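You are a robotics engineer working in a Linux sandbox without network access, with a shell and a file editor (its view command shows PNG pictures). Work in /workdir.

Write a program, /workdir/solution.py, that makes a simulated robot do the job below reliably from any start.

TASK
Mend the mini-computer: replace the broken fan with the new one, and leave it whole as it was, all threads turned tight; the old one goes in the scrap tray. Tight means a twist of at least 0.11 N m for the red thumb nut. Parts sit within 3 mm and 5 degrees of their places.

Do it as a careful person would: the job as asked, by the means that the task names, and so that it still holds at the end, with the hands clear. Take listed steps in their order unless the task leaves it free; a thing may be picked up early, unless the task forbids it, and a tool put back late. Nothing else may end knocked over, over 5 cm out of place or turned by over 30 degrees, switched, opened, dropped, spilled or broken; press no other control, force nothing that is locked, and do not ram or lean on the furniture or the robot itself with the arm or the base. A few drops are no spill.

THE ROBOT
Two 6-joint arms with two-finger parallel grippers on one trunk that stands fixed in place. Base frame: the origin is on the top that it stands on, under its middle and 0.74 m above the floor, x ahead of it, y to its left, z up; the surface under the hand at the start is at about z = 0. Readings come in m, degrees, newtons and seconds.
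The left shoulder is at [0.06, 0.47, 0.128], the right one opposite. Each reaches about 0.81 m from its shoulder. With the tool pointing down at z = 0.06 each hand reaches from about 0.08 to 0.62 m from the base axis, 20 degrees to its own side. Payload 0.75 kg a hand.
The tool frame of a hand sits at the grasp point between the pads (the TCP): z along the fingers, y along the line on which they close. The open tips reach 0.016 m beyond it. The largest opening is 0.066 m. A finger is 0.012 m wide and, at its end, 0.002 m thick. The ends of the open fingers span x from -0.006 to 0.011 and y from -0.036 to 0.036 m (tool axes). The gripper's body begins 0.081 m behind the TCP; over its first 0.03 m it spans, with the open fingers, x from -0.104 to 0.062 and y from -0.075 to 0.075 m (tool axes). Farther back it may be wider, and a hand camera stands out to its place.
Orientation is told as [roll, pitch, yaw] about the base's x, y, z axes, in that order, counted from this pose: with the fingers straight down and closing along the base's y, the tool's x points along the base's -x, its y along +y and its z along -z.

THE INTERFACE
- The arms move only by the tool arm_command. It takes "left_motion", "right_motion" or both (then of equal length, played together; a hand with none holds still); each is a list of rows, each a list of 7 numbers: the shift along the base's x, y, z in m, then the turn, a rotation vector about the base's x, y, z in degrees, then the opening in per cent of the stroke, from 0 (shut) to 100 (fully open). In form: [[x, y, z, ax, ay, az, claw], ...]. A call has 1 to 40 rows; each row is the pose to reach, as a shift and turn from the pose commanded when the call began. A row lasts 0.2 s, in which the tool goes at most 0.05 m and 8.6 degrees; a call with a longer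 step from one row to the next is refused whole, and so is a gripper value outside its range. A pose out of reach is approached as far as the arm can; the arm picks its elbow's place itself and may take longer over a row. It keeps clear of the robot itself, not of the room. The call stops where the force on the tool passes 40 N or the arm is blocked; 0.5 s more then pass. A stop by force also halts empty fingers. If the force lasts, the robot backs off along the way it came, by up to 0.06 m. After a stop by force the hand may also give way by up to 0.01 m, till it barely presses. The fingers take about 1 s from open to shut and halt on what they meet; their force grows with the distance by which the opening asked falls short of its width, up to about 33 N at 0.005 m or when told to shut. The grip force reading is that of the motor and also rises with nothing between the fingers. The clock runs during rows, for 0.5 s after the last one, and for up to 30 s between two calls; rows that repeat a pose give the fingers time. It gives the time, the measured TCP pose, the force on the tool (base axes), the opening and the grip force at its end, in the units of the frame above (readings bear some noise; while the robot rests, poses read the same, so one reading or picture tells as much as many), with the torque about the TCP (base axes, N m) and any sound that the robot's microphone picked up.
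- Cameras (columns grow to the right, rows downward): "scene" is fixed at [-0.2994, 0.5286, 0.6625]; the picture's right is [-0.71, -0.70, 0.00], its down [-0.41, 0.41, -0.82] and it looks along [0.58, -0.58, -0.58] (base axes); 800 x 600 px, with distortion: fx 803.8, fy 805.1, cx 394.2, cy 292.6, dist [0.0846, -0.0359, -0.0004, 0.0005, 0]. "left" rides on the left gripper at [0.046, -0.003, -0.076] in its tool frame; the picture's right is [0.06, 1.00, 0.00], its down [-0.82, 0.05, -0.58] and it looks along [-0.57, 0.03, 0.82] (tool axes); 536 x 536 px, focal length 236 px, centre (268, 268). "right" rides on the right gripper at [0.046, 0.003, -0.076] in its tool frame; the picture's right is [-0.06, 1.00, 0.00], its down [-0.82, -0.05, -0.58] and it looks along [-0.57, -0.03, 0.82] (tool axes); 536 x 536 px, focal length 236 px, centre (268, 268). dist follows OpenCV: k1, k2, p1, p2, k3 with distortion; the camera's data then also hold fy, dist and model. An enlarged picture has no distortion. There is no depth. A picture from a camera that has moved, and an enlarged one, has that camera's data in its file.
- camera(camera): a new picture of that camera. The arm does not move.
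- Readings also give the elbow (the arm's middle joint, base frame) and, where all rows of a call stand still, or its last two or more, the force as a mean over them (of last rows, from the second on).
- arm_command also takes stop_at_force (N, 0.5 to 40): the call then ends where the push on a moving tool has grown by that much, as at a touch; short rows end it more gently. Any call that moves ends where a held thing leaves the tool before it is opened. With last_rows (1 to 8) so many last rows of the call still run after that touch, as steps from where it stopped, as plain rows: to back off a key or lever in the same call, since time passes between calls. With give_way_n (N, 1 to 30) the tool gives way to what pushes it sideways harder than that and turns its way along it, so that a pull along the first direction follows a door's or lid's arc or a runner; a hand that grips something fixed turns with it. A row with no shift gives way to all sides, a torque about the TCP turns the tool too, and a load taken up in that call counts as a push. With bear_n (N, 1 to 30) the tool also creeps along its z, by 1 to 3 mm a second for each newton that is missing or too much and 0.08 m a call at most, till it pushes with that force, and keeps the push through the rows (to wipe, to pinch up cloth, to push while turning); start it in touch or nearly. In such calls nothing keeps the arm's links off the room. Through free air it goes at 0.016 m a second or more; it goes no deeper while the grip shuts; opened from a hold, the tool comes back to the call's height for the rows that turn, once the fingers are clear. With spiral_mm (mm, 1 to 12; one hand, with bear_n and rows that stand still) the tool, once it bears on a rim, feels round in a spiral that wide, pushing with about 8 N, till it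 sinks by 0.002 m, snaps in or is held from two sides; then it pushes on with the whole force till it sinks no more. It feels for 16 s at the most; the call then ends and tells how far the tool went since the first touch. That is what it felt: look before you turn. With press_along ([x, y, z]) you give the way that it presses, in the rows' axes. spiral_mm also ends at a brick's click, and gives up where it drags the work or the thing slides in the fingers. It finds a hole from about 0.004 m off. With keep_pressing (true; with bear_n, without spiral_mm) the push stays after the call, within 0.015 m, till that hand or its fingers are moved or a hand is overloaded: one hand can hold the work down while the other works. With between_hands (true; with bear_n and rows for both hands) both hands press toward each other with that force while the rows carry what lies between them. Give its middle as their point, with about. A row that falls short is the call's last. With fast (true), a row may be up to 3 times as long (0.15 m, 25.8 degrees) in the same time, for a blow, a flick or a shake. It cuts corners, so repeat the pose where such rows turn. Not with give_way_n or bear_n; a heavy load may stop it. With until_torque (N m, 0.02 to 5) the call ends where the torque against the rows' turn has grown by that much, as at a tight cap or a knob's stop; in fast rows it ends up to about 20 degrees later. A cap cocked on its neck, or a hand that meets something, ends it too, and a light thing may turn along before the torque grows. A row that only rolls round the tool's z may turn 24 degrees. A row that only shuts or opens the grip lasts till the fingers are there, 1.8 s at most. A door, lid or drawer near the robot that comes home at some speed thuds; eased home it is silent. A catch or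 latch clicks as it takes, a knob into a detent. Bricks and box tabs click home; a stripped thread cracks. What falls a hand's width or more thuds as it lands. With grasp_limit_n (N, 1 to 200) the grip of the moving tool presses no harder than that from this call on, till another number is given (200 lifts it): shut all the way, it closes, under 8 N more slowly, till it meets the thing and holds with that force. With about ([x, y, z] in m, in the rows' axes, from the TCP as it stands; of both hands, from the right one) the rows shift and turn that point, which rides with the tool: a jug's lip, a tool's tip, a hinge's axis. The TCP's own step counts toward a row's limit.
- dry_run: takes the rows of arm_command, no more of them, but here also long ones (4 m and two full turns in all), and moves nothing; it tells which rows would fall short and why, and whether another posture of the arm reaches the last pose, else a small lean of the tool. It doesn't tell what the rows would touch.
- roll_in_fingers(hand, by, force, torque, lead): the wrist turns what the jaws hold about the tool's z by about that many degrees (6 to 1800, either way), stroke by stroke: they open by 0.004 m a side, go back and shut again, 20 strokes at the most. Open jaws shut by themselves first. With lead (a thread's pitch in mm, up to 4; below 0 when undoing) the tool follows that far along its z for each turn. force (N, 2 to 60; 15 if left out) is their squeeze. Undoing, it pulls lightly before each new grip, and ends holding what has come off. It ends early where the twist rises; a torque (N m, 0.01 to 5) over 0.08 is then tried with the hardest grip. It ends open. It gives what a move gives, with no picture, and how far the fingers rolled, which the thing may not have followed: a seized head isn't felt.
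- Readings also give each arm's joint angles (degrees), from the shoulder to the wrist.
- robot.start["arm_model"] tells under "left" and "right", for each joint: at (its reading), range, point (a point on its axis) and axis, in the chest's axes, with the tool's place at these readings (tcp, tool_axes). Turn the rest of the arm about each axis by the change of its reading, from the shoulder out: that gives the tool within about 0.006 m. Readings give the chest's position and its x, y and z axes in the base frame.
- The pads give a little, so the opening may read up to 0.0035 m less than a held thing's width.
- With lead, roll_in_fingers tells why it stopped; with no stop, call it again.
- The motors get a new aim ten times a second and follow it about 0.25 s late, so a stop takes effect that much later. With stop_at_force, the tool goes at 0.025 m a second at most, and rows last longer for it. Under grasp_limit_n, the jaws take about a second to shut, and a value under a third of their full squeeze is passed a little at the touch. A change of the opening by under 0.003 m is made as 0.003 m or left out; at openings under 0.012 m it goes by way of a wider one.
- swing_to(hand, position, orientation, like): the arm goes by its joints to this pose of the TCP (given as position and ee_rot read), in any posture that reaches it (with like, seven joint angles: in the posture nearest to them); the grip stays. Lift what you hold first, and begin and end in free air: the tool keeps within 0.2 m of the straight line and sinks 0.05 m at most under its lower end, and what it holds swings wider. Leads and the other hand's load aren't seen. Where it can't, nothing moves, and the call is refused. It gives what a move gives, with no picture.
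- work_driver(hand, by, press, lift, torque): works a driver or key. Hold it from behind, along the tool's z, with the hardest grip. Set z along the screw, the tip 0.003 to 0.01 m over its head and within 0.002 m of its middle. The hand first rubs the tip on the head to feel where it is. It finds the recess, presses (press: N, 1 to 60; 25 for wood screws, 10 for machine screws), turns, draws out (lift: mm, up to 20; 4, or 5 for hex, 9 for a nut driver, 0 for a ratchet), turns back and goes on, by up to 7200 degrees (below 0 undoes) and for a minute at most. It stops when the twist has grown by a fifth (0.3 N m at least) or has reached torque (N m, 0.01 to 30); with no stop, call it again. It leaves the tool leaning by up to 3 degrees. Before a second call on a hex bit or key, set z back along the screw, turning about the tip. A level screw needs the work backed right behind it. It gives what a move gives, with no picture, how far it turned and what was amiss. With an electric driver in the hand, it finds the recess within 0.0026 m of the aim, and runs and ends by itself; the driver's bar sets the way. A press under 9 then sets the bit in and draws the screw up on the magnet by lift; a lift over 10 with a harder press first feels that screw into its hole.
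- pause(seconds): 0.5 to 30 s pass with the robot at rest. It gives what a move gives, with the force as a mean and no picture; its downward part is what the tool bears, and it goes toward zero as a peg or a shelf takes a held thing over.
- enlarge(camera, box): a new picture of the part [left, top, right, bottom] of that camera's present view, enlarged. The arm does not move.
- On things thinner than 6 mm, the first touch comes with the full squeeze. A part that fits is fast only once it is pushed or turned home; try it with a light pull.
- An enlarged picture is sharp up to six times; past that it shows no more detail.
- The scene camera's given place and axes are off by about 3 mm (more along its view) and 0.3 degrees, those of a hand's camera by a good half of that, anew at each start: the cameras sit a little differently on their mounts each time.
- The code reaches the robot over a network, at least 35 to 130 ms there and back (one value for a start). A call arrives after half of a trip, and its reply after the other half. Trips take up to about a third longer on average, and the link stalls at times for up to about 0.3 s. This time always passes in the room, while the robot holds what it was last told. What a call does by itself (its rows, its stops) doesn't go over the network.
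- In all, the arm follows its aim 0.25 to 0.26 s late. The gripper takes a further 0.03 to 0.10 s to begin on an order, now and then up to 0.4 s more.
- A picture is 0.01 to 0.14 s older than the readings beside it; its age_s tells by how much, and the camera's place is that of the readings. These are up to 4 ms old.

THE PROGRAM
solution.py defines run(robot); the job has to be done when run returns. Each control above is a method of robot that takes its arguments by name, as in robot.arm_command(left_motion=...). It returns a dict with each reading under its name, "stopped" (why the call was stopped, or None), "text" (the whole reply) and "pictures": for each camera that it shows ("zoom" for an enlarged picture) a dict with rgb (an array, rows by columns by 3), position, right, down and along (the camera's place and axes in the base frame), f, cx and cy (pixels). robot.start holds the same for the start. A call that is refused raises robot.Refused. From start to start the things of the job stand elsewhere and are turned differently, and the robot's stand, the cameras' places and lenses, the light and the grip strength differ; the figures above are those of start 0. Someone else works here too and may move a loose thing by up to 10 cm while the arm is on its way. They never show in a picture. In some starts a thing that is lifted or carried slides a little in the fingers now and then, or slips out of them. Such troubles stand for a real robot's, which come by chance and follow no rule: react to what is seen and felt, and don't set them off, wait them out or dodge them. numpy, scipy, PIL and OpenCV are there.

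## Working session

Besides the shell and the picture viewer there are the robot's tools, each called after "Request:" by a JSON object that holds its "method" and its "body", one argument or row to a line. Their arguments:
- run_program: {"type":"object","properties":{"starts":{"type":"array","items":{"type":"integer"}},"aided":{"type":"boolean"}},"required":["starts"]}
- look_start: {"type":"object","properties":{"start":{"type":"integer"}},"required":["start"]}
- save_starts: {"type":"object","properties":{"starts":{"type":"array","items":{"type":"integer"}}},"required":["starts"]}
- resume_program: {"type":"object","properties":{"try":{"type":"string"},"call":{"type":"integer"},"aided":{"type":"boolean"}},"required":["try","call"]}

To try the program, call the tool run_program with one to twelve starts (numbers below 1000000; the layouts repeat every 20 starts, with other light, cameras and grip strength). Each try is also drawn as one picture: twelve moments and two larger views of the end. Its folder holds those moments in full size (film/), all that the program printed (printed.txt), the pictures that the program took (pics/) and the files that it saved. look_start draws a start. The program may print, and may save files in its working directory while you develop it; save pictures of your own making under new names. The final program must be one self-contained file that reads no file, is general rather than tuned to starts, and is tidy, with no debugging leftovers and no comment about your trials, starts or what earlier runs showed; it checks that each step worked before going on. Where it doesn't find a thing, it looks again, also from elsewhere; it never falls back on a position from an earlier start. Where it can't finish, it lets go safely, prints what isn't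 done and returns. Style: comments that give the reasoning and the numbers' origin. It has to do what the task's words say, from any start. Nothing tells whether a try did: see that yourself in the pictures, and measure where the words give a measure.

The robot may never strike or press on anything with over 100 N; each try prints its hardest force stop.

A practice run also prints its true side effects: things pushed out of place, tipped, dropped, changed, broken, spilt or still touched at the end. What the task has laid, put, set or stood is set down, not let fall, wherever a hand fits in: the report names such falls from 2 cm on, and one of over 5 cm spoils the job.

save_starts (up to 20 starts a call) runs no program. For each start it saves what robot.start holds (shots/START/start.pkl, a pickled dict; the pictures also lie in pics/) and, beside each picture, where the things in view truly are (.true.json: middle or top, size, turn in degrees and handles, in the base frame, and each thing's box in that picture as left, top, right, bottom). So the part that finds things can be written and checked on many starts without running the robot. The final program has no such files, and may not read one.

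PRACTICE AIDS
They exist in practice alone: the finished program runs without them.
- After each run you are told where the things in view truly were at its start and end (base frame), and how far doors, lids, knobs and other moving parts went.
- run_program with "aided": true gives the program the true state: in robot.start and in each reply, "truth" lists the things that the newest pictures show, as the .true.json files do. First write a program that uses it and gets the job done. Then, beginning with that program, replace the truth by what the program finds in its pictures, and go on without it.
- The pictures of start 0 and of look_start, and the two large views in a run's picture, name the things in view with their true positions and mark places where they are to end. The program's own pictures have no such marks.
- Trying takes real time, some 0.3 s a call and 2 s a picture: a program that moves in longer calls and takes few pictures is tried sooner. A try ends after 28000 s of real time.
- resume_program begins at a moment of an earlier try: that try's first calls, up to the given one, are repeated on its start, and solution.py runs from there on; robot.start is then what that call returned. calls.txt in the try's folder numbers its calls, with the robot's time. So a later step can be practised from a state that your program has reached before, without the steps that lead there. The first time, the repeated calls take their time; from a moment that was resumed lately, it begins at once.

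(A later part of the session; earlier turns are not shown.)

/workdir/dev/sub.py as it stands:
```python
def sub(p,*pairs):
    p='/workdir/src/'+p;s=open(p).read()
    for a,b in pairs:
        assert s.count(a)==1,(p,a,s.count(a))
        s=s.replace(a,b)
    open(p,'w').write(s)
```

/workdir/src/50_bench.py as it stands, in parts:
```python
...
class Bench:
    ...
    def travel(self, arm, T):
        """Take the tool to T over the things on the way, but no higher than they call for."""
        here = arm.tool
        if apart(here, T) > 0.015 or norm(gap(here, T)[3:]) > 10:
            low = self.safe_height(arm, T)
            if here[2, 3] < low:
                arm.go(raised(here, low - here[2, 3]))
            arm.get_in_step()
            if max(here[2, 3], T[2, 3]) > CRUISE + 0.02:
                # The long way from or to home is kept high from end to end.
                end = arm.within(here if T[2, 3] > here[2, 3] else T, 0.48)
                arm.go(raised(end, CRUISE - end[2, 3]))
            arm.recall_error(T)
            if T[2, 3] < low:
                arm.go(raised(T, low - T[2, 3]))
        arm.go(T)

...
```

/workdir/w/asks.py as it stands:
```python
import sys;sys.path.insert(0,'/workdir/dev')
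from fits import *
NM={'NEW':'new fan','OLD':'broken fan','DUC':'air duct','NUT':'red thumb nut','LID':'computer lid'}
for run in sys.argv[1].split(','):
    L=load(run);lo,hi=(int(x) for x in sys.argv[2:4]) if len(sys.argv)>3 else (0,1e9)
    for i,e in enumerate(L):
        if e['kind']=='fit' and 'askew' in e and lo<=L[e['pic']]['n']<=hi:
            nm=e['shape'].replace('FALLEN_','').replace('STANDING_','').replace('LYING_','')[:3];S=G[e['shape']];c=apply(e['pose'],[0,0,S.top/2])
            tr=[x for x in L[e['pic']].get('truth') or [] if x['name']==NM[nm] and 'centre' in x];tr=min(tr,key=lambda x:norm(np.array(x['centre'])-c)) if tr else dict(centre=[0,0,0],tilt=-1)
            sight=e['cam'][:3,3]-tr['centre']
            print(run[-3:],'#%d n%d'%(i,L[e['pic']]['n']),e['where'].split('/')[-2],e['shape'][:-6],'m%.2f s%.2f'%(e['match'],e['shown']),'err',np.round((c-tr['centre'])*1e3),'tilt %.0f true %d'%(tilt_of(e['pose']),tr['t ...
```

```bash
cd /workdir && export OMP_NUM_THREADS=1 OPENBLAS_NUM_THREADS=1 && cd dev && python3 - <<'E'
from sub import sub
sub('50_bench.py',('here if T[2, 3] > here[2, 3] else T','here if T is arm.home else T'))
E
cd .. && for s in 205 207; do echo == $s; cat runs/027_start$s/printed.txt | cut -c1-190 | head -40; python3 w/asks.py 027_start$s | head -60; done
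```

```text
== 205
DROP thumb nut at [184. 238.  73.] n328
While taking off the second nut: the thumb nut slipped out of the fingers. n329
NOTED thumb nut c[184. 247.  55.] tilt 1 on None askew True | true [([186, 232, 57], -59.0, 0), ([97, 130, 7], -137.0, 0)] n349
While taking off the second nut: the left arm was stopped (stopped in row 1 (left hand): the force on the tool passed its limit at 44 N (the readings are from after the stop); the commanded 
DROP air duct at [245. 179.  59.] n453
While taking off the air duct: the air duct slipped out of the fingers. n454
NOTED air duct c[239. 174.  46.] tilt 7 on None askew True | true [([239, 169, 44], -95.0, 7)] n467
DROP broken fan at [234.  45.  72.] n520
While scrapping the broken fan: the broken fan slipped out of the fingers. n521
NOTED broken fan c[278.  70.   6.] tilt 179 on None askew True | true [([278, 60, 6], 67.0, 180)] n534
While scrapping the broken fan: the broken fan lies where the fingers don't fit. n549
NOTED broken fan c[278.  67.   6.] tilt 180 on None askew True | true [([278, 60, 6], 67.0, 180)] n565
NOTED broken fan c[386. 368.  24.] tilt 90 on None askew True | true [([394, 368, 25], -90.0, 90)] n622
DROP new fan at [326. 200.  58.] n672
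While fitting the new fan: the new fan slipped out of the fingers. n673
While clearing up: the new fan is nowhere to be seen. n728
While clearing up: the new fan is nowhere to be seen. n778
While clearing up: the new fan is nowhere to be seen. n825
While clearing up: the new fan is nowhere to be seen. n877
While clearing up: the new fan is nowhere to be seen. n927
While clearing up: the new fan is nowhere to be seen. n979
While clearing up: the new fan is nowhere to be seen. n1031
While clearing up: the new fan is nowhere to be seen. n1083
While clearing up: the new fan is nowhere to be seen. n1133
While clearing up: the new fan is nowhere to be seen. n1185
While clearing up: the new fan is nowhere to be seen. n1237
Not done: fitting the new fan, fitting the air duct, fitting the lid, tightening the first nut, tightening the second nut.
real 4309 s, fits 1911 s
205 #547 n342 hunt STANDING_NUT m0.72 s1.00 err [-2. 15. -2.] tilt 1 true 0 elev 42 t4
205 #548 n342 hunt LYING_NUT m0.63 s1.00 err [-4. 12.  1.] tilt 91 true 0 elev 42 t37
205 #556 n346 hunt STANDING_NUT m0.60 s1.00 err [-1. -9. -2.] tilt 1 true 0 elev 42 t5
205 #557 n346 hunt LYING_NUT m0.68 s1.00 err [ 4. -3.  6.] tilt 92 true 0 elev 42 t48
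205 #564 n349 hunt STANDING_NUT m0.68 s1.00 err [-0. 11. -1.] tilt 2 true 0 elev 44 t9
205 #565 n349 hunt LYING_NUT m0.69 s1.00 err [-3. 13.  3.] tilt 93 true 0 elev 44 t33
205 #791 n467 hunt FALLEN_DUCT m0.91 s1.00 err [-0.  5.  2.] tilt 7 true 7 elev 10 t46
205 #922 n534 hunt FALLEN_OLD_FAN m0.90 s1.00 err [-0. 10.  0.] tilt 179 true 180 elev 20 t22
205 #981 n562 hunt FALLEN_OLD_FAN m0.80 s1.00 err [2. 7. 1.] tilt 179 true 180 elev 14 t31
205 #987 n565 hunt FALLEN_OLD_FAN m0.85 s1.00 err [0. 7. 0.] tilt 180 true 180 elev 12 t28
205 #1074 n607 hunt FALLEN_OLD_FAN m0.39 s1.00 err [-2. -2.  0.] tilt 89 true 90 elev 11 t35
205 #1082 n611 hunt FALLEN_OLD_FAN m0.32 s0.66 err [-92. -15.   4.] tilt 124 true 90 elev 14 t26
205 #1090 n615 hunt FALLEN_OLD_FAN m0.81 s1.00 err [-8. -0. -1.] tilt 90 true 90 elev 37 t15
205 #1098 n619 hunt FALLEN_OLD_FAN m0.43 s1.00 err [ -9. -33. -27.] tilt 14 true 90 elev 39 t27
205 #1105 n622 hunt FALLEN_OLD_FAN m0.32 s0.64 err [-105.    1.   33.] tilt 76 true 90 elev 36 t24
205 #1229 n686 hunt FALLEN_NEW_FAN m0.36 s0.62 err [-77. -34.  42.] tilt 82 true 90 elev 5 t14
205 #1236 n690 hunt FALLEN_NEW_FAN m0.20 s1.00 err [  5.  15. -23.] tilt 82 true 90 elev 18 t17
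205 #1244 n694 hunt FALLEN_NEW_FAN m0.23 s1.00 err [-118.   66.  -32.] tilt 10 true 90 elev 34 t28
205 #1252 n698 hunt FALLEN_NEW_FAN m0.34 s1.00 err [8. 2. 4.] tilt 89 true 90 elev 42 t13
205 #1258 n701 hunt FALLEN_NEW_FAN m0.15 s1.00 err [ 36.  37. -27.] tilt 30 true 90 elev 40 t20
205 #1323 n738 hunt FALLEN_NEW_FAN m0.26 s1.00 err [ -7.  21. -11.] tilt 52 true 90 elev 19 t21
205 #1329 n741 hunt FALLEN_NEW_FAN m0.24 s1.00 err [-63. -20.  -6.] tilt 50 true 90 elev 17 t24
205 #1335 n744 hunt FALLEN_NEW_FAN m0.31 s0.74 err [-75. -25.   7.] tilt 104 true 90 elev 42 t28
205 #1341 n747 hunt FALLEN_NEW_FAN m0.28 s1.00 err [-130.  -67.  -20.] tilt 121 true 90 elev 41 t25
205 #1348 n751 hunt FALLEN_NEW_FAN m0.31 s1.00 err [-133.  -56.   18.] tilt 43 true 90 elev 36 t26
205 #1413 n788 hunt FALLEN_NEW_FAN m0.40 s1.00 err [-62. -21.  -3.] tilt 40 true 90 elev 13 t14
205 #1421 n792 hunt FALLEN_NEW_FAN m0.19 s1.00 err [-12.  -5. -26.] tilt 60 true 90 elev 16 t13
205 #1427 n795 hunt FALLEN_NEW_FAN m0.34 s1.00 err [ 20.   6. -31.] tilt 129 true 90 elev 39 t28
205 #1434 n798 hunt FALLEN_NEW_FAN m0.34 s1.00 err [6. 3. 3.] tilt 90 true 90 elev 42 t18
205 #1498 n835 hunt FALLEN_NEW_FAN m0.25 s0.94 err [-77. -19.   5.] tilt 48 true 90 elev 18 t31
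205 #1505 n839 hunt FALLEN_NEW_FAN m0.17 s0.60 err [-28. -48.  23.] tilt 49 true 90 elev 9 t15
205 #1513 n843 hunt FALLEN_NEW_FAN m0.28 s1.00 err [-74. -33.  -1.] tilt 30 true 90 elev 40 t17
205 #1520 n847 hunt FALLEN_NEW_FAN m0.21 s1.00 err [ -8.   5. -10.] tilt 76 true 90 elev 36 t12
205 #1526 n850 hunt FALLEN_NEW_FAN m0.18 s1.00 err [  4. -14. -24.] tilt 35 true 90 elev 42 t16
205 #1591 n887 hunt FALLEN_NEW_FAN m0.24 s1.00 err [-75.  26.  18.] tilt 76 true 90 elev 19 t30
205 #1598 n890 hunt FALLEN_NEW_FAN m0.21 s1.00 err [-13. -10. -19.] tilt 53 true 90 elev 14 t22
205 #1604 n893 hunt FALLEN_NEW_FAN m0.25 s1.00 err [ -8. -10. -12.] tilt 47 true 90 elev 43 t23
205 #1610 n896 hunt FALLEN_NEW_FAN m0.33 s1.00 err [  7.  21. -18.] tilt 92 true 90 elev 39 t29
205 #1617 n900 hunt FALLEN_NEW_FAN m0.28 s1.00 err [ 1. -3. -1.] tilt 90 true 90 elev 40 t48
205 #1682 n937 hunt FALLEN_NEW_FAN m0.39 s0.79 err [-80.  34. -25.] tilt 68 true 90 elev 18 t16
205 #1689 n941 hunt FALLEN_NEW_FAN m0.39 s1.00 err [-55. -18.  14.] tilt 40 true 90 elev 9 t14
205 #1696 n945 hunt FALLEN_NEW_FAN m0.41 s1.00 err [-22.  30.   9.] tilt 27 true 90 elev 41 t13
205 #1702 n948 hunt FALLEN_NEW_FAN m0.25 s1.00 err [-84.  24.  11.] tilt 104 true 90 elev 35 t15
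205 #1709 n952 hunt FALLEN_NEW_FAN m0.29 s1.00 err [-81. -54. -23.] tilt 28 true 90 elev 42 t15
205 #1775 n989 hunt FALLEN_NEW_FAN m0.17 s0.65 err [-36. -75. -31.] tilt 128 true 90 elev 13 t12
205 #1782 n993 hunt FALLEN_NEW_FAN m0.43 s1.00 err [-77.  18. -32.] tilt 26 true 90 elev 15 t12
205 #1789 n997 hunt FALLEN_NEW_FAN m0.42 s1.00 err [ 19.  23. -32.] tilt 98 true 90 elev 38 t14
205 #1796 n1001 hunt FALLEN_NEW_FAN m0.20 s1.00 err [ -0. -36. -26.] tilt 67 true 90 elev 39 t12
205 #1802 n1004 hunt FALLEN_NEW_FAN m0.28 s0.80 err [-79.  -7.  33.] tilt 113 true 90 elev 42 t14
205 #1866 n1041 hunt FALLEN_NEW_FAN m0.17 s1.00 err [ 77. -12.  44.] tilt 60 true 90 elev 7 t22
205 #1873 n1045 hunt FALLEN_NEW_FAN m0.23 s1.00 err [ -5.  15. -35.] tilt 64 true 90 elev 18 t22
205 #1880 n1049 hunt FALLEN_NEW_FAN m0.33 s1.00 err [-50. -19. -32.] tilt 116 true 90 elev 35 t34
205 #1888 n1053 hunt FALLEN_NEW_FAN m0.27 s0.95 err [-109.  -36.   -4.] tilt 28 true 90 elev 42 t29
205 #1894 n1056 hunt FALLEN_NEW_FAN m0.33 s1.00 err [-10.   3.  10.] tilt 139 true 90 elev 41 t34
205 #1960 n1093 hunt FALLEN_NEW_FAN m0.29 s1.00 err [ 1.  4. -4.] tilt 93 true 90 elev 19 t24
205 #1966 n1096 hunt FALLEN_NEW_FAN m0.25 s1.00 err [-82. -31. -27.] tilt 86 true 90 elev 16 t16
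205 #1972 n1099 hunt FALLEN_NEW_FAN m0.30 s0.71 err [-60. -66. -26.] tilt 33 true 90 elev 42 t14
205 #1978 n1102 hunt FALLEN_NEW_FAN m0.15 s1.00 err [ 5. -8.  1.] tilt 80 true 90 elev 40 t13
205 #1985 n1106 hunt FALLEN_NEW_FAN m0.33 s1.00 err [-3. 11.  0.] tilt 90 true 90 elev 38 t13
205 #2050 n1144 hunt FALLEN_NEW_FAN m0.24 s1.00 err [-71. -19.   3.] tilt 90 true 90 elev 12 t12
== 207
DROP thumb nut at [504. 250.  77.] n133
While taking off the first nut: the thumb nut slipped out of the fingers. n134
DROP broken fan at [395. 154.  49.] n380
While scrapping the broken fan: the broken fan slipped out of the fingers. n381
While clearing up: the broken fan is nowhere to be seen. n436
NOTED broken fan c[395. 156.  31.] tilt 1 on case askew False | true [([391, 153, 31], -81.0, 0)] n450
DROP new fan at [316. 106.  60.] n533
While fitting the new fan: the new fan slipped out of the fingers. n534
NOTED new fan c[258.  72.   7.] tilt 180 on None askew True | true [([253, 68, 6], 25.0, 180)] n547
While fitting the new fan: the new fan isn't where it was. n601
NOTED new fan c[233. 125.  23.] tilt 90 on None askew True | true [([230, 120, 25], 144.0, 90)] n627
NOTED new fan c[235. 117.   5.] tilt 1 on None askew False | true [([228, 115, 6], -171.0, 0)] n667
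DROP lid at [434. 186.  71.] n756
While fitting the lid: the lid slipped out of the fingers. n757
NOTED lid c[439. 186.  53.] tilt 8 on None askew True | true [([433, 184, 54], -81.0, 8)] n785
While tightening the first nut: the left arm was stopped (stopped in row 7 (left hand): the force on the tool passed its limit at 40 N (the readings are from after the stop); the commanded p
While tightening the first nut: the left arm was stopped (stopped in row 7 (left hand): the force on the tool passed its limit at 46 N (the readings are from after the stop); the commanded p
While tightening the first nut: the left arm was stopped (stopped in row 7 (left hand): the force on the tool passed its limit at 40 N (the readings are from after the stop); the commanded p
While tightening the first nut: the left arm was stopped (stopped in row 7 (left hand): the force on the tool passed its limit at 48 N (the readings are from after the stop); the commanded p
While tightening the first nut: the left arm was stopped (stopped in row 7 (left hand): the force on the tool passed its limit at 49 N (the readings are from after the stop); the commanded p
While tightening the first nut: the thumb nut isn't where it was. n939
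NOTED thumb nut c[543.  94.   9.] tilt 90 on None askew True | true [([242, 202, 7], -157.0, 0), ([539, 93, 8], 61.0, 90)] n951
NOTED thumb nut c[507. 315.  13.] tilt 173 on None askew True | true [([242, 202, 7], -157.0, 0), ([504, 315, 7], 169.0, 0)] n1005
The fan is replaced.
real 3544 s, fits 1157 s
207 #223 n147 hunt STANDING_NUT m0.00 s0.00 err [69. 39.  5.] tilt 0 true 0 elev 31 t2
207 #224 n147 hunt LYING_NUT m0.55 s0.37 err [ 61. 114.  50.] tilt 92 true 90 elev 32 t9
207 #232 n151 hunt STANDING_NUT m0.07 s0.25 err [ 55. 113.  46.] tilt 0 true 90 elev 52 t3
207 #233 n151 hunt LYING_NUT m0.15 s0.34 err [ 53. 112.  43.] tilt 90 true 90 elev 52 t9
207 #240 n154 hunt STANDING_NUT m0.31 s1.00 err [-41.  65.  45.] tilt 2 true 90 elev 53 t4
207 #241 n154 hunt LYING_NUT m0.37 s1.00 err [-45.  74.  48.] tilt 92 true 90 elev 53 t12
207 #647 n394 hunt FALLEN_OLD_FAN m0.55 s1.00 err [ 3.  1. 24.] tilt 40 true 0 elev 12 t30
207 #654 n398 hunt FALLEN_OLD_FAN m0.56 s1.00 err [ 8.  8. 24.] tilt 17 true 0 elev 14 t17
207 #661 n402 hunt FALLEN_OLD_FAN m0.54 s1.00 err [ -5. -13.  23.] tilt 10 true 0 elev 39 t69
207 #668 n406 hunt FALLEN_OLD_FAN m0.56 s1.00 err [15. 18. 26.] tilt 8 true 0 elev 39 t36
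207 #674 n409 hunt FALLEN_OLD_FAN m0.56 s1.00 err [-9. 13. 24.] tilt 11 true 0 elev 38 t48
207 #739 n446 hunt FALLEN_OLD_FAN m0.57 s1.00 err [ 4. -4. 22.] tilt 15 true 0 elev 13 t51
207 #746 n450 hunt FALLEN_OLD_FAN m0.97 s1.00 err [4. 3. 0.] tilt 1 true 0 elev 13 t31
207 #940 n547 hunt FALLEN_NEW_FAN m0.88 s1.00 err [5. 4. 1.] tilt 180 true 180 elev 18 t15
207 #1024 n588 hunt FALLEN_NEW_FAN m0.15 s1.00 err [-3. 13. -8.] tilt 74 true 90 elev 10 t14
207 #1031 n591 hunt FALLEN_NEW_FAN m0.18 s0.73 err [24. 76.  4.] tilt 9 true 90 elev 12 t17
207 #1038 n594 hunt FALLEN_NEW_FAN m0.17 s0.76 err [12. 93. 13.] tilt 1 true 90 elev 35 t35
207 #1044 n597 hunt FALLEN_NEW_FAN m0.34 s0.95 err [115.  -1.  34.] tilt 71 true 90 elev 39 t16
207 #1051 n601 hunt FALLEN_NEW_FAN m0.18 s1.00 err [ 37. -18.  -2.] tilt 64 true 90 elev 39 t15
207 #1070 n612 hunt FALLEN_NEW_FAN m0.18 s0.75 err [27. 64. 24.] tilt 35 true 90 elev 14 t22
207 #1078 n616 hunt FALLEN_NEW_FAN m0.62 s0.70 err [117.  15.  30.] tilt 92 true 90 elev 11 t24
207 #1086 n620 hunt FALLEN_NEW_FAN m0.21 s0.99 err [128. -29. -18.] tilt 55 true 90 elev 40 t35
207 #1093 n624 hunt FALLEN_NEW_FAN m0.24 s1.00 err [167. -43. -17.] tilt 109 true 90 elev 37 t33
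207 #1099 n627 hunt FALLEN_NEW_FAN m0.90 s1.00 err [ 3.  5. -2.] tilt 90 true 90 elev 37 t21
207 #1181 n667 hunt FALLEN_NEW_FAN m0.93 s1.00 err [ 7.  2. -1.] tilt 1 true 0 elev 12 t24
207 #1384 n770 hunt LID m0.82 s0.94 err [ 3.  2. -0.] tilt 8 true 8 elev 14 t21
207 #1392 n774 hunt LID m0.22 s0.98 err [ -8. -72.   5.] tilt 57 true 8 elev 14 t25
207 #1400 n778 hunt LID m0.85 s0.99 err [ 6.  2. -1.] tilt 8 true 8 elev 42 t21
207 #1408 n782 hunt LID m0.57 s0.98 err [1. 2. 1.] tilt 8 true 8 elev 42 t36
207 #1415 n785 hunt LID m0.74 s1.00 err [ 3.  5. -3.] tilt 8 true 8 elev 42 t23
207 #1436 n794 look LID m0.80 s0.83 err [2. 2. 2.] tilt 8 true 8 elev 12 t19
207 #1443 n796 look LID m0.79 s0.76 err [2. 2. 1.] tilt 9 true 8 elev 17 t23
207 #1729 n951 hunt STANDING_NUT m0.38 s0.78 err [-3.  1. 15.] tilt 1 true 90 elev 14 t6
207 #1730 n951 hunt LYING_NUT m0.92 s0.81 err [4. 1. 1.] tilt 90 true 90 elev 14 t17
207 #1755 n963 look LYING_NUT m0.63 s1.00 err [ 1. -1.  4.] tilt 90 true 90 elev 43 t3
207 #1822 n998 hunt STANDING_NUT m0.63 s1.00 err [ 3. -2.  4.] tilt 2 true 0 elev 37 t3
207 #1823 n998 hunt LYING_NUT m0.76 s1.00 err [ 3.  2. -1.] tilt 92 true 0 elev 37 t10
207 #1831 n1002 hunt STANDING_NUT m0.68 s1.00 err [0. 3. 6.] tilt 173 true 0 elev 33 t4
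207 #1832 n1002 hunt LYING_NUT m0.64 s1.00 err [ 1. -2. -4.] tilt 92 true 0 elev 33 t10
207 #1839 n1005 hunt STANDING_NUT m0.84 s1.00 err [3. 0. 6.] tilt 173 true 0 elev 28 t5
207 #1840 n1005 hunt LYING_NUT m0.71 s1.00 err [ -8.  -2. -12.] tilt 90 true 0 elev 28 t13
207 #1859 n1015 look STANDING_NUT m0.65 s1.00 err [ 4. -2. -3.] tilt 2 true 0 elev 38 t5
```

```bash
cd /workdir && export OMP_NUM_THREADS=1 OPENBLAS_NUM_THREADS=1 && python3 w/crops.py 300 6 027_start205:1229,1236,1244,1252,1258,1335,1341,1348,1427,1434,1513,1617 027_start207:1038,1044,1051,1086,1093,1099 -n
```

```text
(no output)
```

View /workdir/w/o.png

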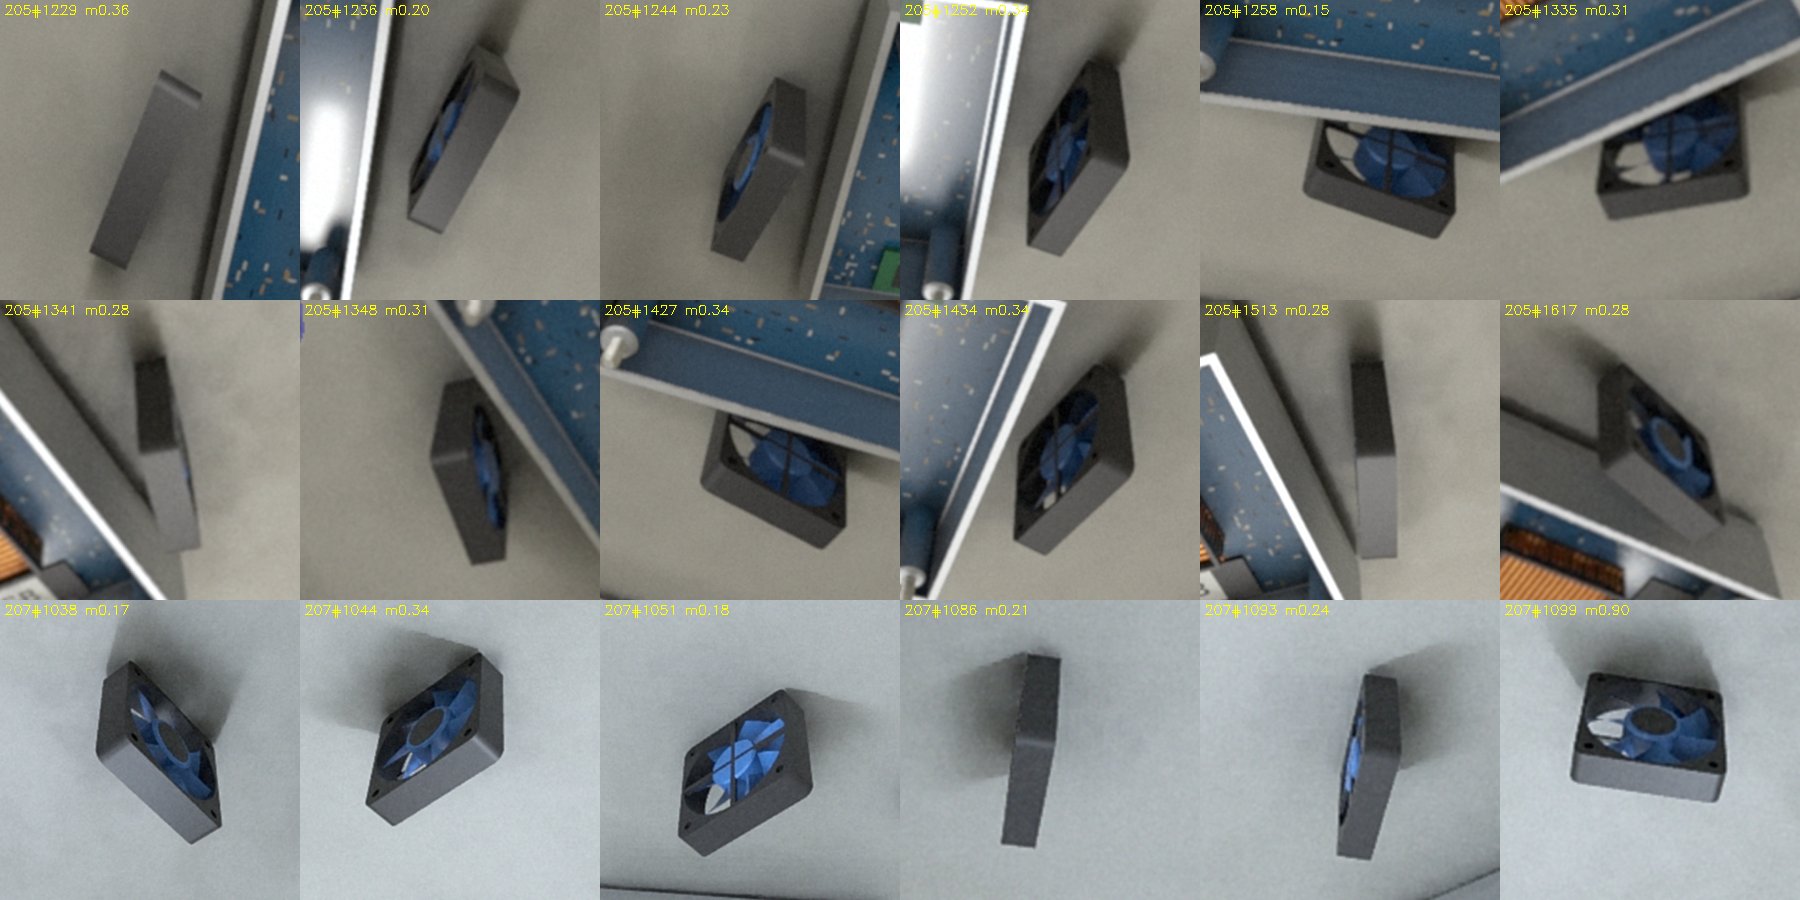

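```bash
cd /workdir && export OMP_NUM_THREADS=1 OPENBLAS_NUM_THREADS=1 && python3 w/asks.py 027_start200,027_start208,027_start209,027_start211,027_start203 | grep -v LYING | awk '{print}' | head -90; python3 dev/log.py 027_start205 340 362 | cut -c1-200
```

```text
200 #256 n163 hunt STANDING_NUT m0.00 s0.00 err [ 66. -35.   5.] tilt 0 true 0 elev 43 t3
200 #264 n167 hunt STANDING_NUT m0.56 s1.00 err [ 1.  8. 11.] tilt 3 true 0 elev 35 t5
200 #271 n170 hunt STANDING_NUT m0.61 s1.00 err [ 1. -9. -6.] tilt 1 true 0 elev 36 t2
208 #867 n564 hunt STANDING_NUT m0.53 s1.00 err [ 4.  2. -1.] tilt 178 true 90 elev 41 t10
208 #952 n606 hunt STANDING_NUT m0.61 s1.00 err [-0. -3.  6.] tilt 174 true 0 elev 35 t10
208 #961 n610 hunt STANDING_NUT m0.59 s1.00 err [-5. -1. -4.] tilt 3 true 0 elev 37 t9
208 #968 n613 hunt STANDING_NUT m0.59 s1.00 err [-6. -4. -6.] tilt 3 true 0 elev 37 t8
208 #1009 n634 hunt STANDING_NUT m0.68 s1.00 err [ 2. -1.  6.] tilt 174 true 0 elev 29 t3
208 #1018 n638 hunt STANDING_NUT m0.59 s1.00 err [-4. -0.  7.] tilt 3 true 0 elev 33 t5
208 #1025 n641 hunt STANDING_NUT m0.61 s1.00 err [-5. -3.  8.] tilt 174 true 0 elev 36 t7
208 #1068 n664 hunt STANDING_NUT m0.63 s1.00 err [-9. -1.  6.] tilt 176 true 0 elev 37 t5
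209 #325 n197 hunt STANDING_NUT m0.61 s1.00 err [-4.  8.  2.] tilt 2 true 0 elev 35 t3
209 #334 n201 hunt STANDING_NUT m0.63 s1.00 err [ 2. -2. -1.] tilt 4 true 0 elev 36 t3
209 #341 n204 hunt STANDING_NUT m0.59 s1.00 err [-1.  7.  5.] tilt 5 true 0 elev 36 t5
209 #384 n226 hunt STANDING_NUT m0.61 s1.00 err [-4.  4.  3.] tilt 3 true 0 elev 35 t3
209 #392 n230 hunt STANDING_NUT m0.61 s1.00 err [1. 3. 3.] tilt 4 true 0 elev 36 t3
209 #400 n233 hunt STANDING_NUT m0.61 s1.00 err [ 4. -0.  7.] tilt 3 true 0 elev 35 t4
209 #409 n237 hunt STANDING_NUT m0.59 s1.00 err [-3. 10.  4.] tilt 3 true 0 elev 37 t5
209 #452 n259 hunt STANDING_NUT m0.63 s1.00 err [-3.  9.  7.] tilt 4 true 0 elev 38 t15
211 #760 n453 hunt FALLEN_OLD_FAN m0.99 s1.00 err [ 1. -4.  1.] tilt 5 true 4 elev 14 t67
211 #892 n519 hunt FALLEN_OLD_FAN m0.95 s1.00 err [ 2. -1. -2.] tilt 13 true 12 elev 11 t46
211 #1347 n740 hunt STANDING_NUT m0.85 s1.00 err [ 2. -7.  3.] tilt 4 true 0 elev 43 t8
211 #1736 n973 hunt STANDING_NUT m0.71 s0.39 err [-46. -20.  63.] tilt 177 true 90 elev 38 t3
211 #1743 n976 hunt STANDING_NUT m0.33 s1.00 err [-82.  13.  14.] tilt 178 true 90 elev 17 t6
211 #1752 n980 hunt STANDING_NUT m0.58 s1.00 err [ 2. -9. -5.] tilt 0 true 90 elev 48 t3
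211 #1794 n1001 hunt STANDING_NUT m0.50 s1.00 err [ 2. -6.  6.] tilt 1 true 90 elev 37 t4
211 #1835 n1022 hunt STANDING_NUT m0.56 s1.00 err [163. -68. -20.] tilt 2 true 90 elev 36 t5
211 #1877 n1043 hunt STANDING_NUT m0.39 s1.00 err [ -7. -11.  12.] tilt 2 true 90 elev 36 t3
211 #1919 n1064 hunt STANDING_NUT m0.43 s1.00 err [-61. -65.  -8.] tilt 4 true 90 elev 19 t3
211 #1962 n1086 hunt STANDING_NUT m0.42 s1.00 err [133. -71.  -8.] tilt 178 true 90 elev 35 t12
211 #2004 n1107 hunt STANDING_NUT m0.41 s1.00 err [ 9. -7. -8.] tilt 1 true 90 elev 38 t4
211 #2046 n1128 hunt STANDING_NUT m0.44 s1.00 err [ 7. -4. -3.] tilt 2 true 90 elev 35 t5
211 #2088 n1149 hunt STANDING_NUT m0.67 s1.00 err [  2. -13.  16.] tilt 176 true 90 elev 37 t4
211 #2129 n1170 hunt STANDING_NUT m0.41 s1.00 err [-3. -2. -4.] tilt 179 true 90 elev 36 t4
211 #2171 n1191 hunt STANDING_NUT m0.46 s1.00 err [-6. -9. 12.] tilt 3 true 90 elev 36 t3
211 #2213 n1212 hunt STANDING_NUT m0.85 s1.00 err [130.  45.  -6.] tilt 3 true 90 elev 36 t8
211 #2256 n1233 hunt STANDING_NUT m0.25 s0.34 err [200.  80.  22.] tilt 179 true 90 elev 21 t2
211 #2264 n1236 hunt STANDING_NUT m0.72 s1.00 err [230.  68.  -7.] tilt 2 true 90 elev 8 t3
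203 #570 n354 hunt FALLEN_DUCT m0.97 s1.00 err [-1.  4. -0.] tilt 1 true 0 elev 11 t30
203 #641 n391 hunt FALLEN_OLD_FAN m0.42 s1.00 err [ 11.  17. -24.] tilt 142 true 0 elev 8 t51
203 #649 n395 hunt FALLEN_OLD_FAN m0.93 s1.00 err [ 6. 10. -4.] tilt 2 true 0 elev 14 t40
203 #789 n465 hunt FALLEN_NEW_FAN m0.16 s0.97 err [41. 34. 43.] tilt 35 true 180 elev 30 t59
203 #796 n469 hunt FALLEN_NEW_FAN m0.91 s0.76 err [ 3.  4. -1.] tilt 179 true 180 elev 22 t40
203 #878 n508 hunt FALLEN_NEW_FAN m0.17 s1.00 err [  1.  -6. -23.] tilt 80 true 90 elev 13 t39
203 #885 n511 hunt FALLEN_NEW_FAN m0.22 s0.55 err [-39. -83.  36.] tilt 104 true 90 elev 15 t39
203 #892 n514 hunt FALLEN_NEW_FAN m0.40 s1.00 err [14.  8. -5.] tilt 90 true 90 elev 39 t35
203 #899 n517 hunt FALLEN_NEW_FAN m0.82 s1.00 err [ 3.  4. -3.] tilt 90 true 90 elev 40 t29
203 #907 n521 hunt FALLEN_NEW_FAN m0.38 s1.00 err [14. 15. -3.] tilt 89 true 90 elev 37 t23
203 #995 n565 hunt FALLEN_NEW_FAN m0.90 s1.00 err [12. 10. -5.] tilt 2 true 0 elev 12 t27
203 #1107 n619 hunt FALLEN_DUCT m0.80 s0.97 err [-3.  1.  1.] tilt 1 true 0 elev 27 t29
203 #1114 n623 hunt FALLEN_DUCT m0.94 s0.81 err [-2. -1. -0.] tilt 1 true 0 elev 11 t26
203 #1183 n660 hunt FALLEN_DUCT m0.84 s1.00 err [ 3.  5. -8.] tilt 176 true 5 elev 13 t26
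203 #1266 n701 hunt FALLEN_DUCT m0.91 s1.00 err [-2.  1.  1.] tilt 177 true 180 elev 13 t37
203 #1346 n740 hunt FALLEN_DUCT m0.87 s1.00 err [ 0. -2.  2.] tilt 179 true 180 elev 17 t27
203 #1428 n780 hunt FALLEN_DUCT m0.76 s1.00 err [-1.  2.  1.] tilt 173 true 180 elev 7 t36
203 #1436 n784 hunt FALLEN_DUCT m0.83 s1.00 err [ 3. -0. -6.] tilt 150 true 180 elev 15 t32
203 #1443 n787 hunt FALLEN_DUCT m0.89 s1.00 err [2. 6. 2.] tilt 179 true 180 elev 39 t32
203 #1523 n826 hunt FALLEN_DUCT m0.74 s1.00 err [-1.  1. -0.] tilt 169 true 180 elev 4 t48
203 #1531 n830 hunt FALLEN_DUCT m0.81 s1.00 err [-0.  2.  3.] tilt 178 true 180 elev 19 t43
203 #1614 n871 hunt FALLEN_DUCT m0.85 s1.00 err [ 0. -2.  2.] tilt 179 true 180 elev 17 t31
203 #1700 n914 hunt FALLEN_DUCT m0.79 s1.00 err [-0.  2. -2.] tilt 165 true 180 elev 4 t45
203 #1708 n918 hunt FALLEN_DUCT m0.83 s1.00 err [-0.  3.  3.] tilt 175 true 180 elev 18 t26
203 #1789 n958 hunt FALLEN_DUCT m0.87 s1.00 err [-2. -1. -5.] tilt 160 true 180 elev 17 t54
203 #1797 n962 hunt FALLEN_DUCT m0.78 s1.00 err [ 1. -2. -4.] tilt 156 true 180 elev 14 t27
203 #1804 n965 hunt FALLEN_DUCT m0.82 s1.00 err [2. 5. 3.] tilt 178 true 180 elev 35 t30
203 #1887 n1006 hunt FALLEN_DUCT m0.81 s1.00 err [-1.  2.  2.] tilt 175 true 180 elev 4 t26
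203 #1968 n1045 hunt FALLEN_DUCT m0.80 s1.00 err [-1. -1.  4.] tilt 177 true 180 elev 19 t25
203 #1976 n1049 hunt FALLEN_DUCT m0.76 s1.00 err [-1. -1. -0.] tilt 166 true 180 elev 3 t25
203 #1983 n1052 hunt FALLEN_DUCT m0.71 s1.00 err [1. 4. 3.] tilt 179 true 180 elev 30 t27
203 #1989 n1055 hunt FALLEN_DUCT m0.73 s1.00 err [ -1. -11.  -2.] tilt 102 true 180 elev 39 t33
203 #1997 n1059 hunt FALLEN_DUCT m0.92 s1.00 err [-6.  3.  2.] tilt 179 true 180 elev 36 t32
203 #2081 n1100 hunt FALLEN_DUCT m0.76 s1.00 err [-1.  1.  3.] tilt 177 true 180 elev 4 t35
203 #2089 n1104 hunt FALLEN_DUCT m0.76 s1.00 err [ 4.  0. -4.] tilt 140 true 180 elev 18 t45
203 #2096 n1107 hunt FALLEN_DUCT m0.78 s1.00 err [ 9.  2. -5.] tilt 176 true 180 elev 41 t50
203 #2102 n1110 hunt FALLEN_DUCT m0.80 s1.00 err [ 5. -3.  0.] tilt 177 true 180 elev 37 t30
203 #2110 n1114 hunt FALLEN_DUCT m0.93 s1.00 err [-5.  6.  3.] tilt 179 true 180 elev 37 t25
203 #2198 n1158 hunt FALLEN_DUCT m0.92 s1.00 err [ 0. -1.  3.] tilt 179 true 180 elev 16 t30
203 #2279 n1198 hunt FALLEN_DUCT m0.72 s1.00 err [-1. -0. -3.] tilt 177 true 180 elev 3 t31
203 #2285 n1201 hunt FALLEN_DUCT m0.82 s1.00 err [-4. -1. -5.] tilt 159 true 180 elev 14 t24
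203 #2292 n1204 hunt FALLEN_DUCT m0.74 s1.00 err [0. 4. 3.] tilt 179 true 180 elev 29 t24
203 #2298 n1207 hunt FALLEN_DUCT m0.79 s1.00 err [ -1. -10.  -2.] tilt 106 true 180 elev 36 t24
203 #2306 n1211 hunt FALLEN_DUCT m0.89 s1.00 err [-6.  8.  1.] tilt 179 true 180 elev 38 t26
203 #2389 n1252 hunt FALLEN_DUCT m0.87 s1.00 err [-2. -1.  1.] tilt 179 true 180 elev 16 t24
203 #2474 n1294 hunt FALLEN_DUCT m0.79 s1.00 err [-2.  0.  2.] tilt 175 true 180 elev 4 t23
203 #2482 n1298 hunt FALLEN_DUCT m0.86 s1.00 err [-1.  1.  3.] tilt 176 true 180 elev 19 t22
203 #2563 n1338 hunt FALLEN_DUCT m0.88 s1.00 err [ 0. -1.  2.] tilt 179 true 180 elev 17 t23
340 t406 survey/hunt/travel/drive3 l 1 (107.6 147.1 159.0 y50.2 t2.3) F [0, -1, 1] Tz -0.01 w65.5   
   341 fit#545 _s/survey/hunt/level LID (243.1 189.6 39.4 y-86.2 t0.5) d [-4.2, 6.0, -2.6, 0.3, 0.5, -0.5] m0.83 s0.68
   342 fit#547 _s/survey/hunt/ASKEW STANDING_NUT (184.0 246.6 47.9 y-13.4 t1.1) d [-0.1, 8.3, 17.9, 1.1, 0.1, -13.4] m0.72 s1.00
   342 fit#548 _s/survey/hunt/ASKEW LYING_NUT (177.1 238.6 58.2 y138.9 t89.3) d [-7.0, 0.2, 28.2, 39.4, 104.0, 102.8] m0.63 s1.00
343 t432 survey/hunt/travel/drive3 l 30 (252.7 312.9 161.2 y-113.4 t2.6) F [3, -3, 2] Tz 0.00 w65.5   
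344 t433 survey/hunt/travel/drive3 l 3 (258.9 332.1 161.4 y-129.9 t2.6) F [4, -3, 1] Tz 0.00 w65.5   
   345 fit#553 _s/survey/hunt/level LID (250.1 174.0 43.5 y-85.5 t1.3) d [6.0, -15.1, 1.5, -1.3, -0.2, 0.6] m0.65 s0.63
   345 fit#554 _s/survey/hunt/level TRAY (200.0 -22.3 -1.7 y44.4 t1.0) d [16.1, -2.2, -1.7, -0.6, 0.8, 2.6] m0.90 s0.72
   346 fit#556 _s/survey/hunt/ASKEW STANDING_NUT (185.4 222.8 48.4 y2.5 t1.0) d [1.3, -15.6, 18.4, -0.8, 0.6, 2.5] m0.60 s1.00
   346 fit#557 _s/survey/hunt/ASKEW LYING_NUT (193.5 235.3 63.1 y-32.4 t88.0) d [9.4, -3.1, 33.1, 89.3, -26.0, -25.1] m0.68 s1.00
347 t460 survey/hunt/travel/drive3 l 19 (92.8 315.3 160.5 y-40.1 t2.3) F [1, -3, 1] Tz 0.02 w65.5   
   348 fit#561 _s/survey/hunt/level LID (247.8 188.2 37.8 y-86.6 t0.5) d [3.7, -0.9, -4.2, 0.3, 0.4, -0.4] m0.68 s1.00
   348 fit#562 _s/survey/hunt/level TRAY (194.1 -2.0 -4.3 y43.1 t0.9) d [-8.1, 18.3, -4.3, 0.7, 0.6, -1.4] m0.95 s0.47
   349 fit#564 _s/survey/hunt/ASKEW STANDING_NUT (186.0 242.6 49.3 y-10.9 t1.8) d [1.8, 4.2, 19.3, -1.3, -1.3, -10.9] m0.68 s1.00
   349 fit#565 _s/survey/hunt/ASKEW LYING_NUT (177.7 250.1 60.5 y47.9 t87.1) d [-6.4, 11.7, 30.5, 87.0, 38.6, 36.7] m0.69 s1.00
   349 NOTE note NOTED thumb nut c[184. 247.  55.] tilt 1 on None askew True | true [([186, 232, 57], -59.0, 0), ([97, 130, 7], -137.0, 0)] n349
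350 t478 survey/go_home/travel/drive3 l 1 (91.8 315.2 190.8 y-40.2 t2.2) F [0, 0, -2] Tz -0.01 w65.5   
351 t480 survey/go_home/travel/drive3 l 10 (299.9 422.5 248.2 y-0.2 t0.4) F [-4, 1, -2] Tz 0.00 w65.5   
   354 NOTE _run/remove/put_aside choose thumb nut sq0 -> 0.12 left (0.2 s)
355 t483 take/grip/approach/set_fingers l 1 (299.9 423.0 248.4 y0.1 t0.8) F [-3, 1, -3] Tz 0.04 w29.7   
356 t485 grip/approach/travel/drive3 l 8 (188.3 245.8 188.6 y-58.0 t1.3) F [0, -1, 3] Tz 0.00 w29.7   
357 t486 grip/approach/travel/drive3 l 3 (183.5 242.8 117.4 y-58.3 t2.9) F [1, -1, 2] Tz -0.02 w29.7   
   358 fit#583 take/grip/approach/look STANDING_NUT (184.8 236.2 49.2 y-13.4 t6.0) d [0.8, -10.5, 1.4, -6.6, -2.4, -0.0] m0.88 s1.00
359 t488 take/grip/approach/drive3 l 2 (183.2 239.1 90.2 y-58.1 t5.8) F [1, -3, 0] Tz 0.00 w29.7   
   360 fit#587 take/grip/approach/look STANDING_NUT (185.6 236.4 48.9 y-13.4 t7.7) d [0.8, 0.2, -0.4, -1.4, -1.1, 0.0] m0.75 s1.00
361 t489 take/grip/settle/drive3 l 1 (183.5 239.2 82.0 y-58.4 t7.3) F [2, -4, 0] Tz -0.02 w29.7   
362 t490 take/grip/lower/drive3 l 1 (184.5 240.3 74.9 y-57.9 t6.9) F [0, -1, 3] Tz 0.04 w29.7   
```

```bash
cd /workdir && export OMP_NUM_THREADS=1 OPENBLAS_NUM_THREADS=1 && python3 dev/log.py 027_start205 362 380 | cut -c1-260; python3 dev/log.py 027_start211 976 1003 | cut -c1-200;  python3 w/crops.py 240 7 027_start200:264,271 027_start208:952,961,1009,1018,1068,987 027_start209:325,452 027_start207:1822,1831,1839,1859 027_start205:547,556,564,583,587 027_start211:1347 027_start208:867 -n -m
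```

```text
362 t490 take/grip/lower/drive3 l 1 (184.5 240.3 74.9 y-57.9 t6.9) F [0, -1, 3] Tz 0.04 w29.7   
363 t490 take/grip/lower/drive3 l 1 (184.6 238.8 72.5 y-58.2 t7.0) F [0, 0, 0] Tz -0.05 w29.7   
364 t491 take/grip/lower/drive3 l 1 (184.5 238.9 69.9 y-58.1 t6.9) F [0, -1, 2] Tz -0.03 w29.7   
365 t492 take/grip/lower/drive3 l 1 (184.5 238.7 66.2 y-58.0 t6.8) F [0, -1, 2] Tz -0.03 w29.7   
366 t493 take/grip/lower/drive3 l 1 (184.6 238.8 63.5 y-58.0 t6.8) F [0, 0, 3] Tz -0.01 w29.7   
367 t494 take/grip/relax/drive3 l 1 (184.3 238.7 63.2 y-58.1 t6.8) F [2, -1, -1] Tz -0.02 w29.7   
368 t494 take/grip/shut_on/set_fingers l 1 (185.0 239.1 63.2 y-57.9 t6.8) F [2, -2, 1] Tz 0.00 w16.8   
369 t496 take/lift2/lift/drive3 l 3 (185.3 239.4 71.0 y-57.9 t6.6) F [0, -1, -4] Tz 0.03 w16.8   
370 t497 take/lift2/lift/drive3 l 2 (185.8 239.6 82.8 y-57.8 t6.7) F [0, -2, -3] Tz 0.01 w16.8   
   371 fit#608 ft2/lift/view/inspect_load STANDING_NUT (187.0 237.6 68.6 y-13.4 t7.8) d [-0.1, 0.2, 0.1, -0.1, -0.0, -0.0] m0.53 s0.75
   371 fit#609 ft2/lift/view/inspect_load STANDING_NUT (186.7 237.9 69.1 y-13.4 t8.1) d [-0.4, 0.6, 0.7, -0.5, -0.2, -0.0] m0.57 s0.74
   371 fit#610 ft2/lift/view/inspect_load STANDING_NUT (184.8 240.4 74.3 y-13.8 t18.9) d [-2.3, 3.1, 5.8, -9.4, -6.4, -0.4] m0.62 s0.69
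372 t499 put_aside/set_down/travel/drive3 l 1 (186.4 239.3 89.8 y-57.7 t6.7) F [0, 0, -3] Tz 0.00 w16.8   
373 t500 put_aside/set_down/travel/drive3 l 4 (95.7 232.8 89.5 y-86.1 t2.5) F [-1, 3, -3] Tz -0.01 w16.8   
374 t501 put_aside/set_down/travel/drive3 l 2 (95.4 231.9 32.9 y-85.9 t2.7) F [1, -1, 2] Tz -0.03 w16.8   
   375 fit#618 set_down/view/inspect_load STANDING_NUT (95.4 232.0 17.7 y-41.2 t0.3) d [-0.1, 0.5, -0.8, -0.1, 0.1, 0.0] m0.47 s0.75
   375 fit#619 set_down/view/inspect_load STANDING_NUT (96.0 228.9 12.3 y-41.2 t6.4) d [0.5, -2.6, -6.1, 6.0, -0.2, 0.0] m0.64 s0.83
   375 fit#620 set_down/view/inspect_load STANDING_NUT (96.1 229.3 12.6 y-41.2 t8.1) d [0.6, -2.2, -5.9, 7.6, -0.5, -0.0] m0.64 s0.83
376 t503 remove/put_aside/set_down/drive3 l 2 (95.0 234.3 31.0 y-85.7 t5.4) F [0, -4, -1] Tz -0.05 w16.8   
377 t504 put_aside/set_down/lower/drive3 l 1 (94.3 235.5 25.1 y-85.7 t5.4) F [0, 0, 2] Tz 0.03 w16.8   
378 t504 put_aside/set_down/lower/drive3 l 1 (94.3 235.5 21.9 y-85.6 t5.4) F [0, 0, 2] Tz 0.00 w16.8   
379 t505 put_aside/set_down/lower/drive3 l 1 (94.3 236.3 19.5 y-85.9 t5.2) F [0, -2, 3] Tz -0.03 w16.8   
380 t506 put_aside/set_down/lower/drive3 l 1 (94.2 236.1 16.0 y-85.2 t5.3) F [0, 1, 12] Tz 0.03 w16.8   
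   976 fit#1743 _s/survey/hunt/ASKEW STANDING_NUT (357.3 -96.6 28.6 y-171.1 t2.0) d [-23.2, -64.5, -1.4, 179.8, 0.8, -3.1] m0.33 s1.00
   976 fit#1744 _s/survey/hunt/ASKEW LYING_NUT (437.5 -117.0 22.4 y136.1 t89.9) d [57.0, -84.9, -7.6, 40.9, 101.5, 101.6] m0.66 s0.58
977 t1348 survey/hunt/travel/drive3 r 27 (299.3 7.7 157.1 y-21.9 t0.2) F [-2, -1, 0] Tz 0.02 w66.0   
978 t1349 survey/hunt/travel/drive3 r 3 (278.0 19.3 157.8 y-39.9 t0.1) F [1, 3, 1] Tz -0.01 w66.0   
   979 fit#1749 _s/survey/hunt/level LID (361.6 47.6 42.1 y56.5 t0.2) d [-2.4, -5.9, 0.1, -0.0, -0.2, 0.2] m0.93 s0.58
   979 fit#1750 _s/survey/hunt/level TRAY (376.3 -159.9 -0.4 y-31.4 t0.3) d [-6.9, 1.5, -0.4, -0.1, -0.3, -0.2] m0.76 s0.99
   980 fit#1752 _s/survey/hunt/ASKEW STANDING_NUT (440.8 -118.7 -3.5 y-4.8 t0.3) d [60.3, -86.6, -33.5, 0.3, -0.2, -4.8] m0.58 s1.00
   980 fit#1753 _s/survey/hunt/ASKEW LYING_NUT (440.5 -106.8 12.0 y-41.3 t85.7) d [60.0, -74.7, -18.0, 90.1, -33.1, -31.4] m0.93 s1.00
   980 NOTE note NOTED thumb nut c[ 436. -112.   12.] tilt 94 on None askew True | true [([342, 130, 52], -9.0, 0), ([439, -110, 8], 137.0, 90)] n980
981 t1363 survey/go_home/travel/drive3 r 3 (255.3 -31.6 189.8 y-39.9 t0.4) F [4, 8, 1] Tz 0.00 w66.0   
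982 t1366 survey/go_home/travel/drive3 r 14 (298.0 -424.9 259.9 y0.1 t0.9) F [4, 1, 1] Tz -0.04 w66.0   
   985 NOTE screw_on/fetch/make_ready/put_aside choose thumb nut sq0 -> 11.79 right (0.3 s)
986 t1369 take/grip/approach/set_fingers r 1 (297.6 -425.6 259.5 y0.1 t0.8) F [2, 0, 0] Tz 0.00 w30.0   
987 t1373 grip/approach/travel/drive3 r 11 (406.0 -139.9 185.9 y48.9 t37.9) F [-3, -3, -1] Tz 0.02 w30.0   
988 t1374 grip/approach/travel/drive3 r 5 (415.2 -139.9 63.2 y49.6 t39.8) F [1, 0, 2] Tz 0.05 w30.0   
   989 fit#1771 take/grip/approach/look LYING_NUT (443.8 -104.8 8.0 y-55.9 t87.1) d [3.3, 2.0, -4.0, -0.2, 1.8, -13.5] m0.35 s1.00
   989 fit#1772 grip/approach/look/ASKEW LYING_NUT (453.1 -92.3 -1.5 y-51.0 t89.7) d [12.6, 14.5, -13.6, 83.2, -39.7, -39.9] m0.34 s1.00
   989 MISHAP _run/screw_on/fetch/make_ready/put_aside/take/grip/approach/look/give_up_on/__init__ ("the thumb nut isn't where it was",)
990 t1379 empty_hand/let_go/relax/drive3 r 1 (415.0 -141.0 61.8 y49.4 t39.6) F [0, 0, -1] Tz 0.05 w30.0   
991 t1381 recover/empty_hand/let_go/drive3 r 3 (401.4 -156.2 82.8 y49.3 t39.3) F [4, 3, -2] Tz -0.07 w30.0   
992 t1382 survey/go_home/travel/drive3 r 4 (400.6 -156.0 188.1 y49.3 t39.4) F [0, 0, -2] Tz -0.03 w30.0   
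993 t1385 survey/go_home/travel/drive3 r 10 (298.6 -421.7 259.2 y-0.1 t1.2) F [0, 0, -2] Tz 0.04 w30.0   
997 t1387 _s/survey/hunt/set_fingers r 1 (298.3 -422.8 260.6 y-0.4 t1.1) F [-1, -2, -2] Tz -0.03 w66.0   
998 t1390 survey/hunt/travel/drive3 r 13 (464.9 -227.5 187.4 y99.6 t0.5) F [-5, -3, -2] Tz -0.02 w66.0   
999 t1391 survey/hunt/travel/drive3 r 1 (462.3 -226.9 155.2 y99.8 t0.8) F [6, 3, 0] Tz -0.01 w66.0   
   1000 fit#1791 _s/survey/hunt/level LID (365.5 54.8 41.3 y56.5 t0.1) d [1.5, 1.2, -0.7, -0.0, 0.1, 0.2] m0.75 s1.00
   1000 fit#1792 _s/survey/hunt/level TRAY (380.8 -154.3 1.9 y-31.6 t0.9) d [-2.4, 7.1, 1.9, -0.5, -0.7, -0.4] m0.98 s0.68
   1001 fit#1794 _s/survey/hunt/ASKEW STANDING_NUT (441.0 -116.0 6.9 y0.3 t1.4) d [0.5, -9.2, -23.1, 1.4, 0.2, 0.3] m0.50 s1.00
   1001 fit#1795 _s/survey/hunt/ASKEW LYING_NUT (445.4 -104.5 8.9 y-42.8 t88.9) d [4.9, 2.3, -21.1, 84.1, -33.9, -33.7] m1.00 s1.00
   1001 NOTE note NOTED thumb nut c[ 441. -110.    9.] tilt 89 on None askew True | true [([342, 130, 52], -9.0, 0), ([439, -110, 8], 137.0, 90)] n1001
1002 t1408 survey/go_home/travel/drive3 r 2 (462.1 -227.2 195.1 y100.1 t0.8) F [2, 1, -2] Tz 0.00 w66.0   
1003 t1411 survey/go_home/travel/drive3 r 13 (296.0 -423.1 257.0 y0.3 t0.6) F [4, 2, 2] Tz 0.03 w66.0   
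```

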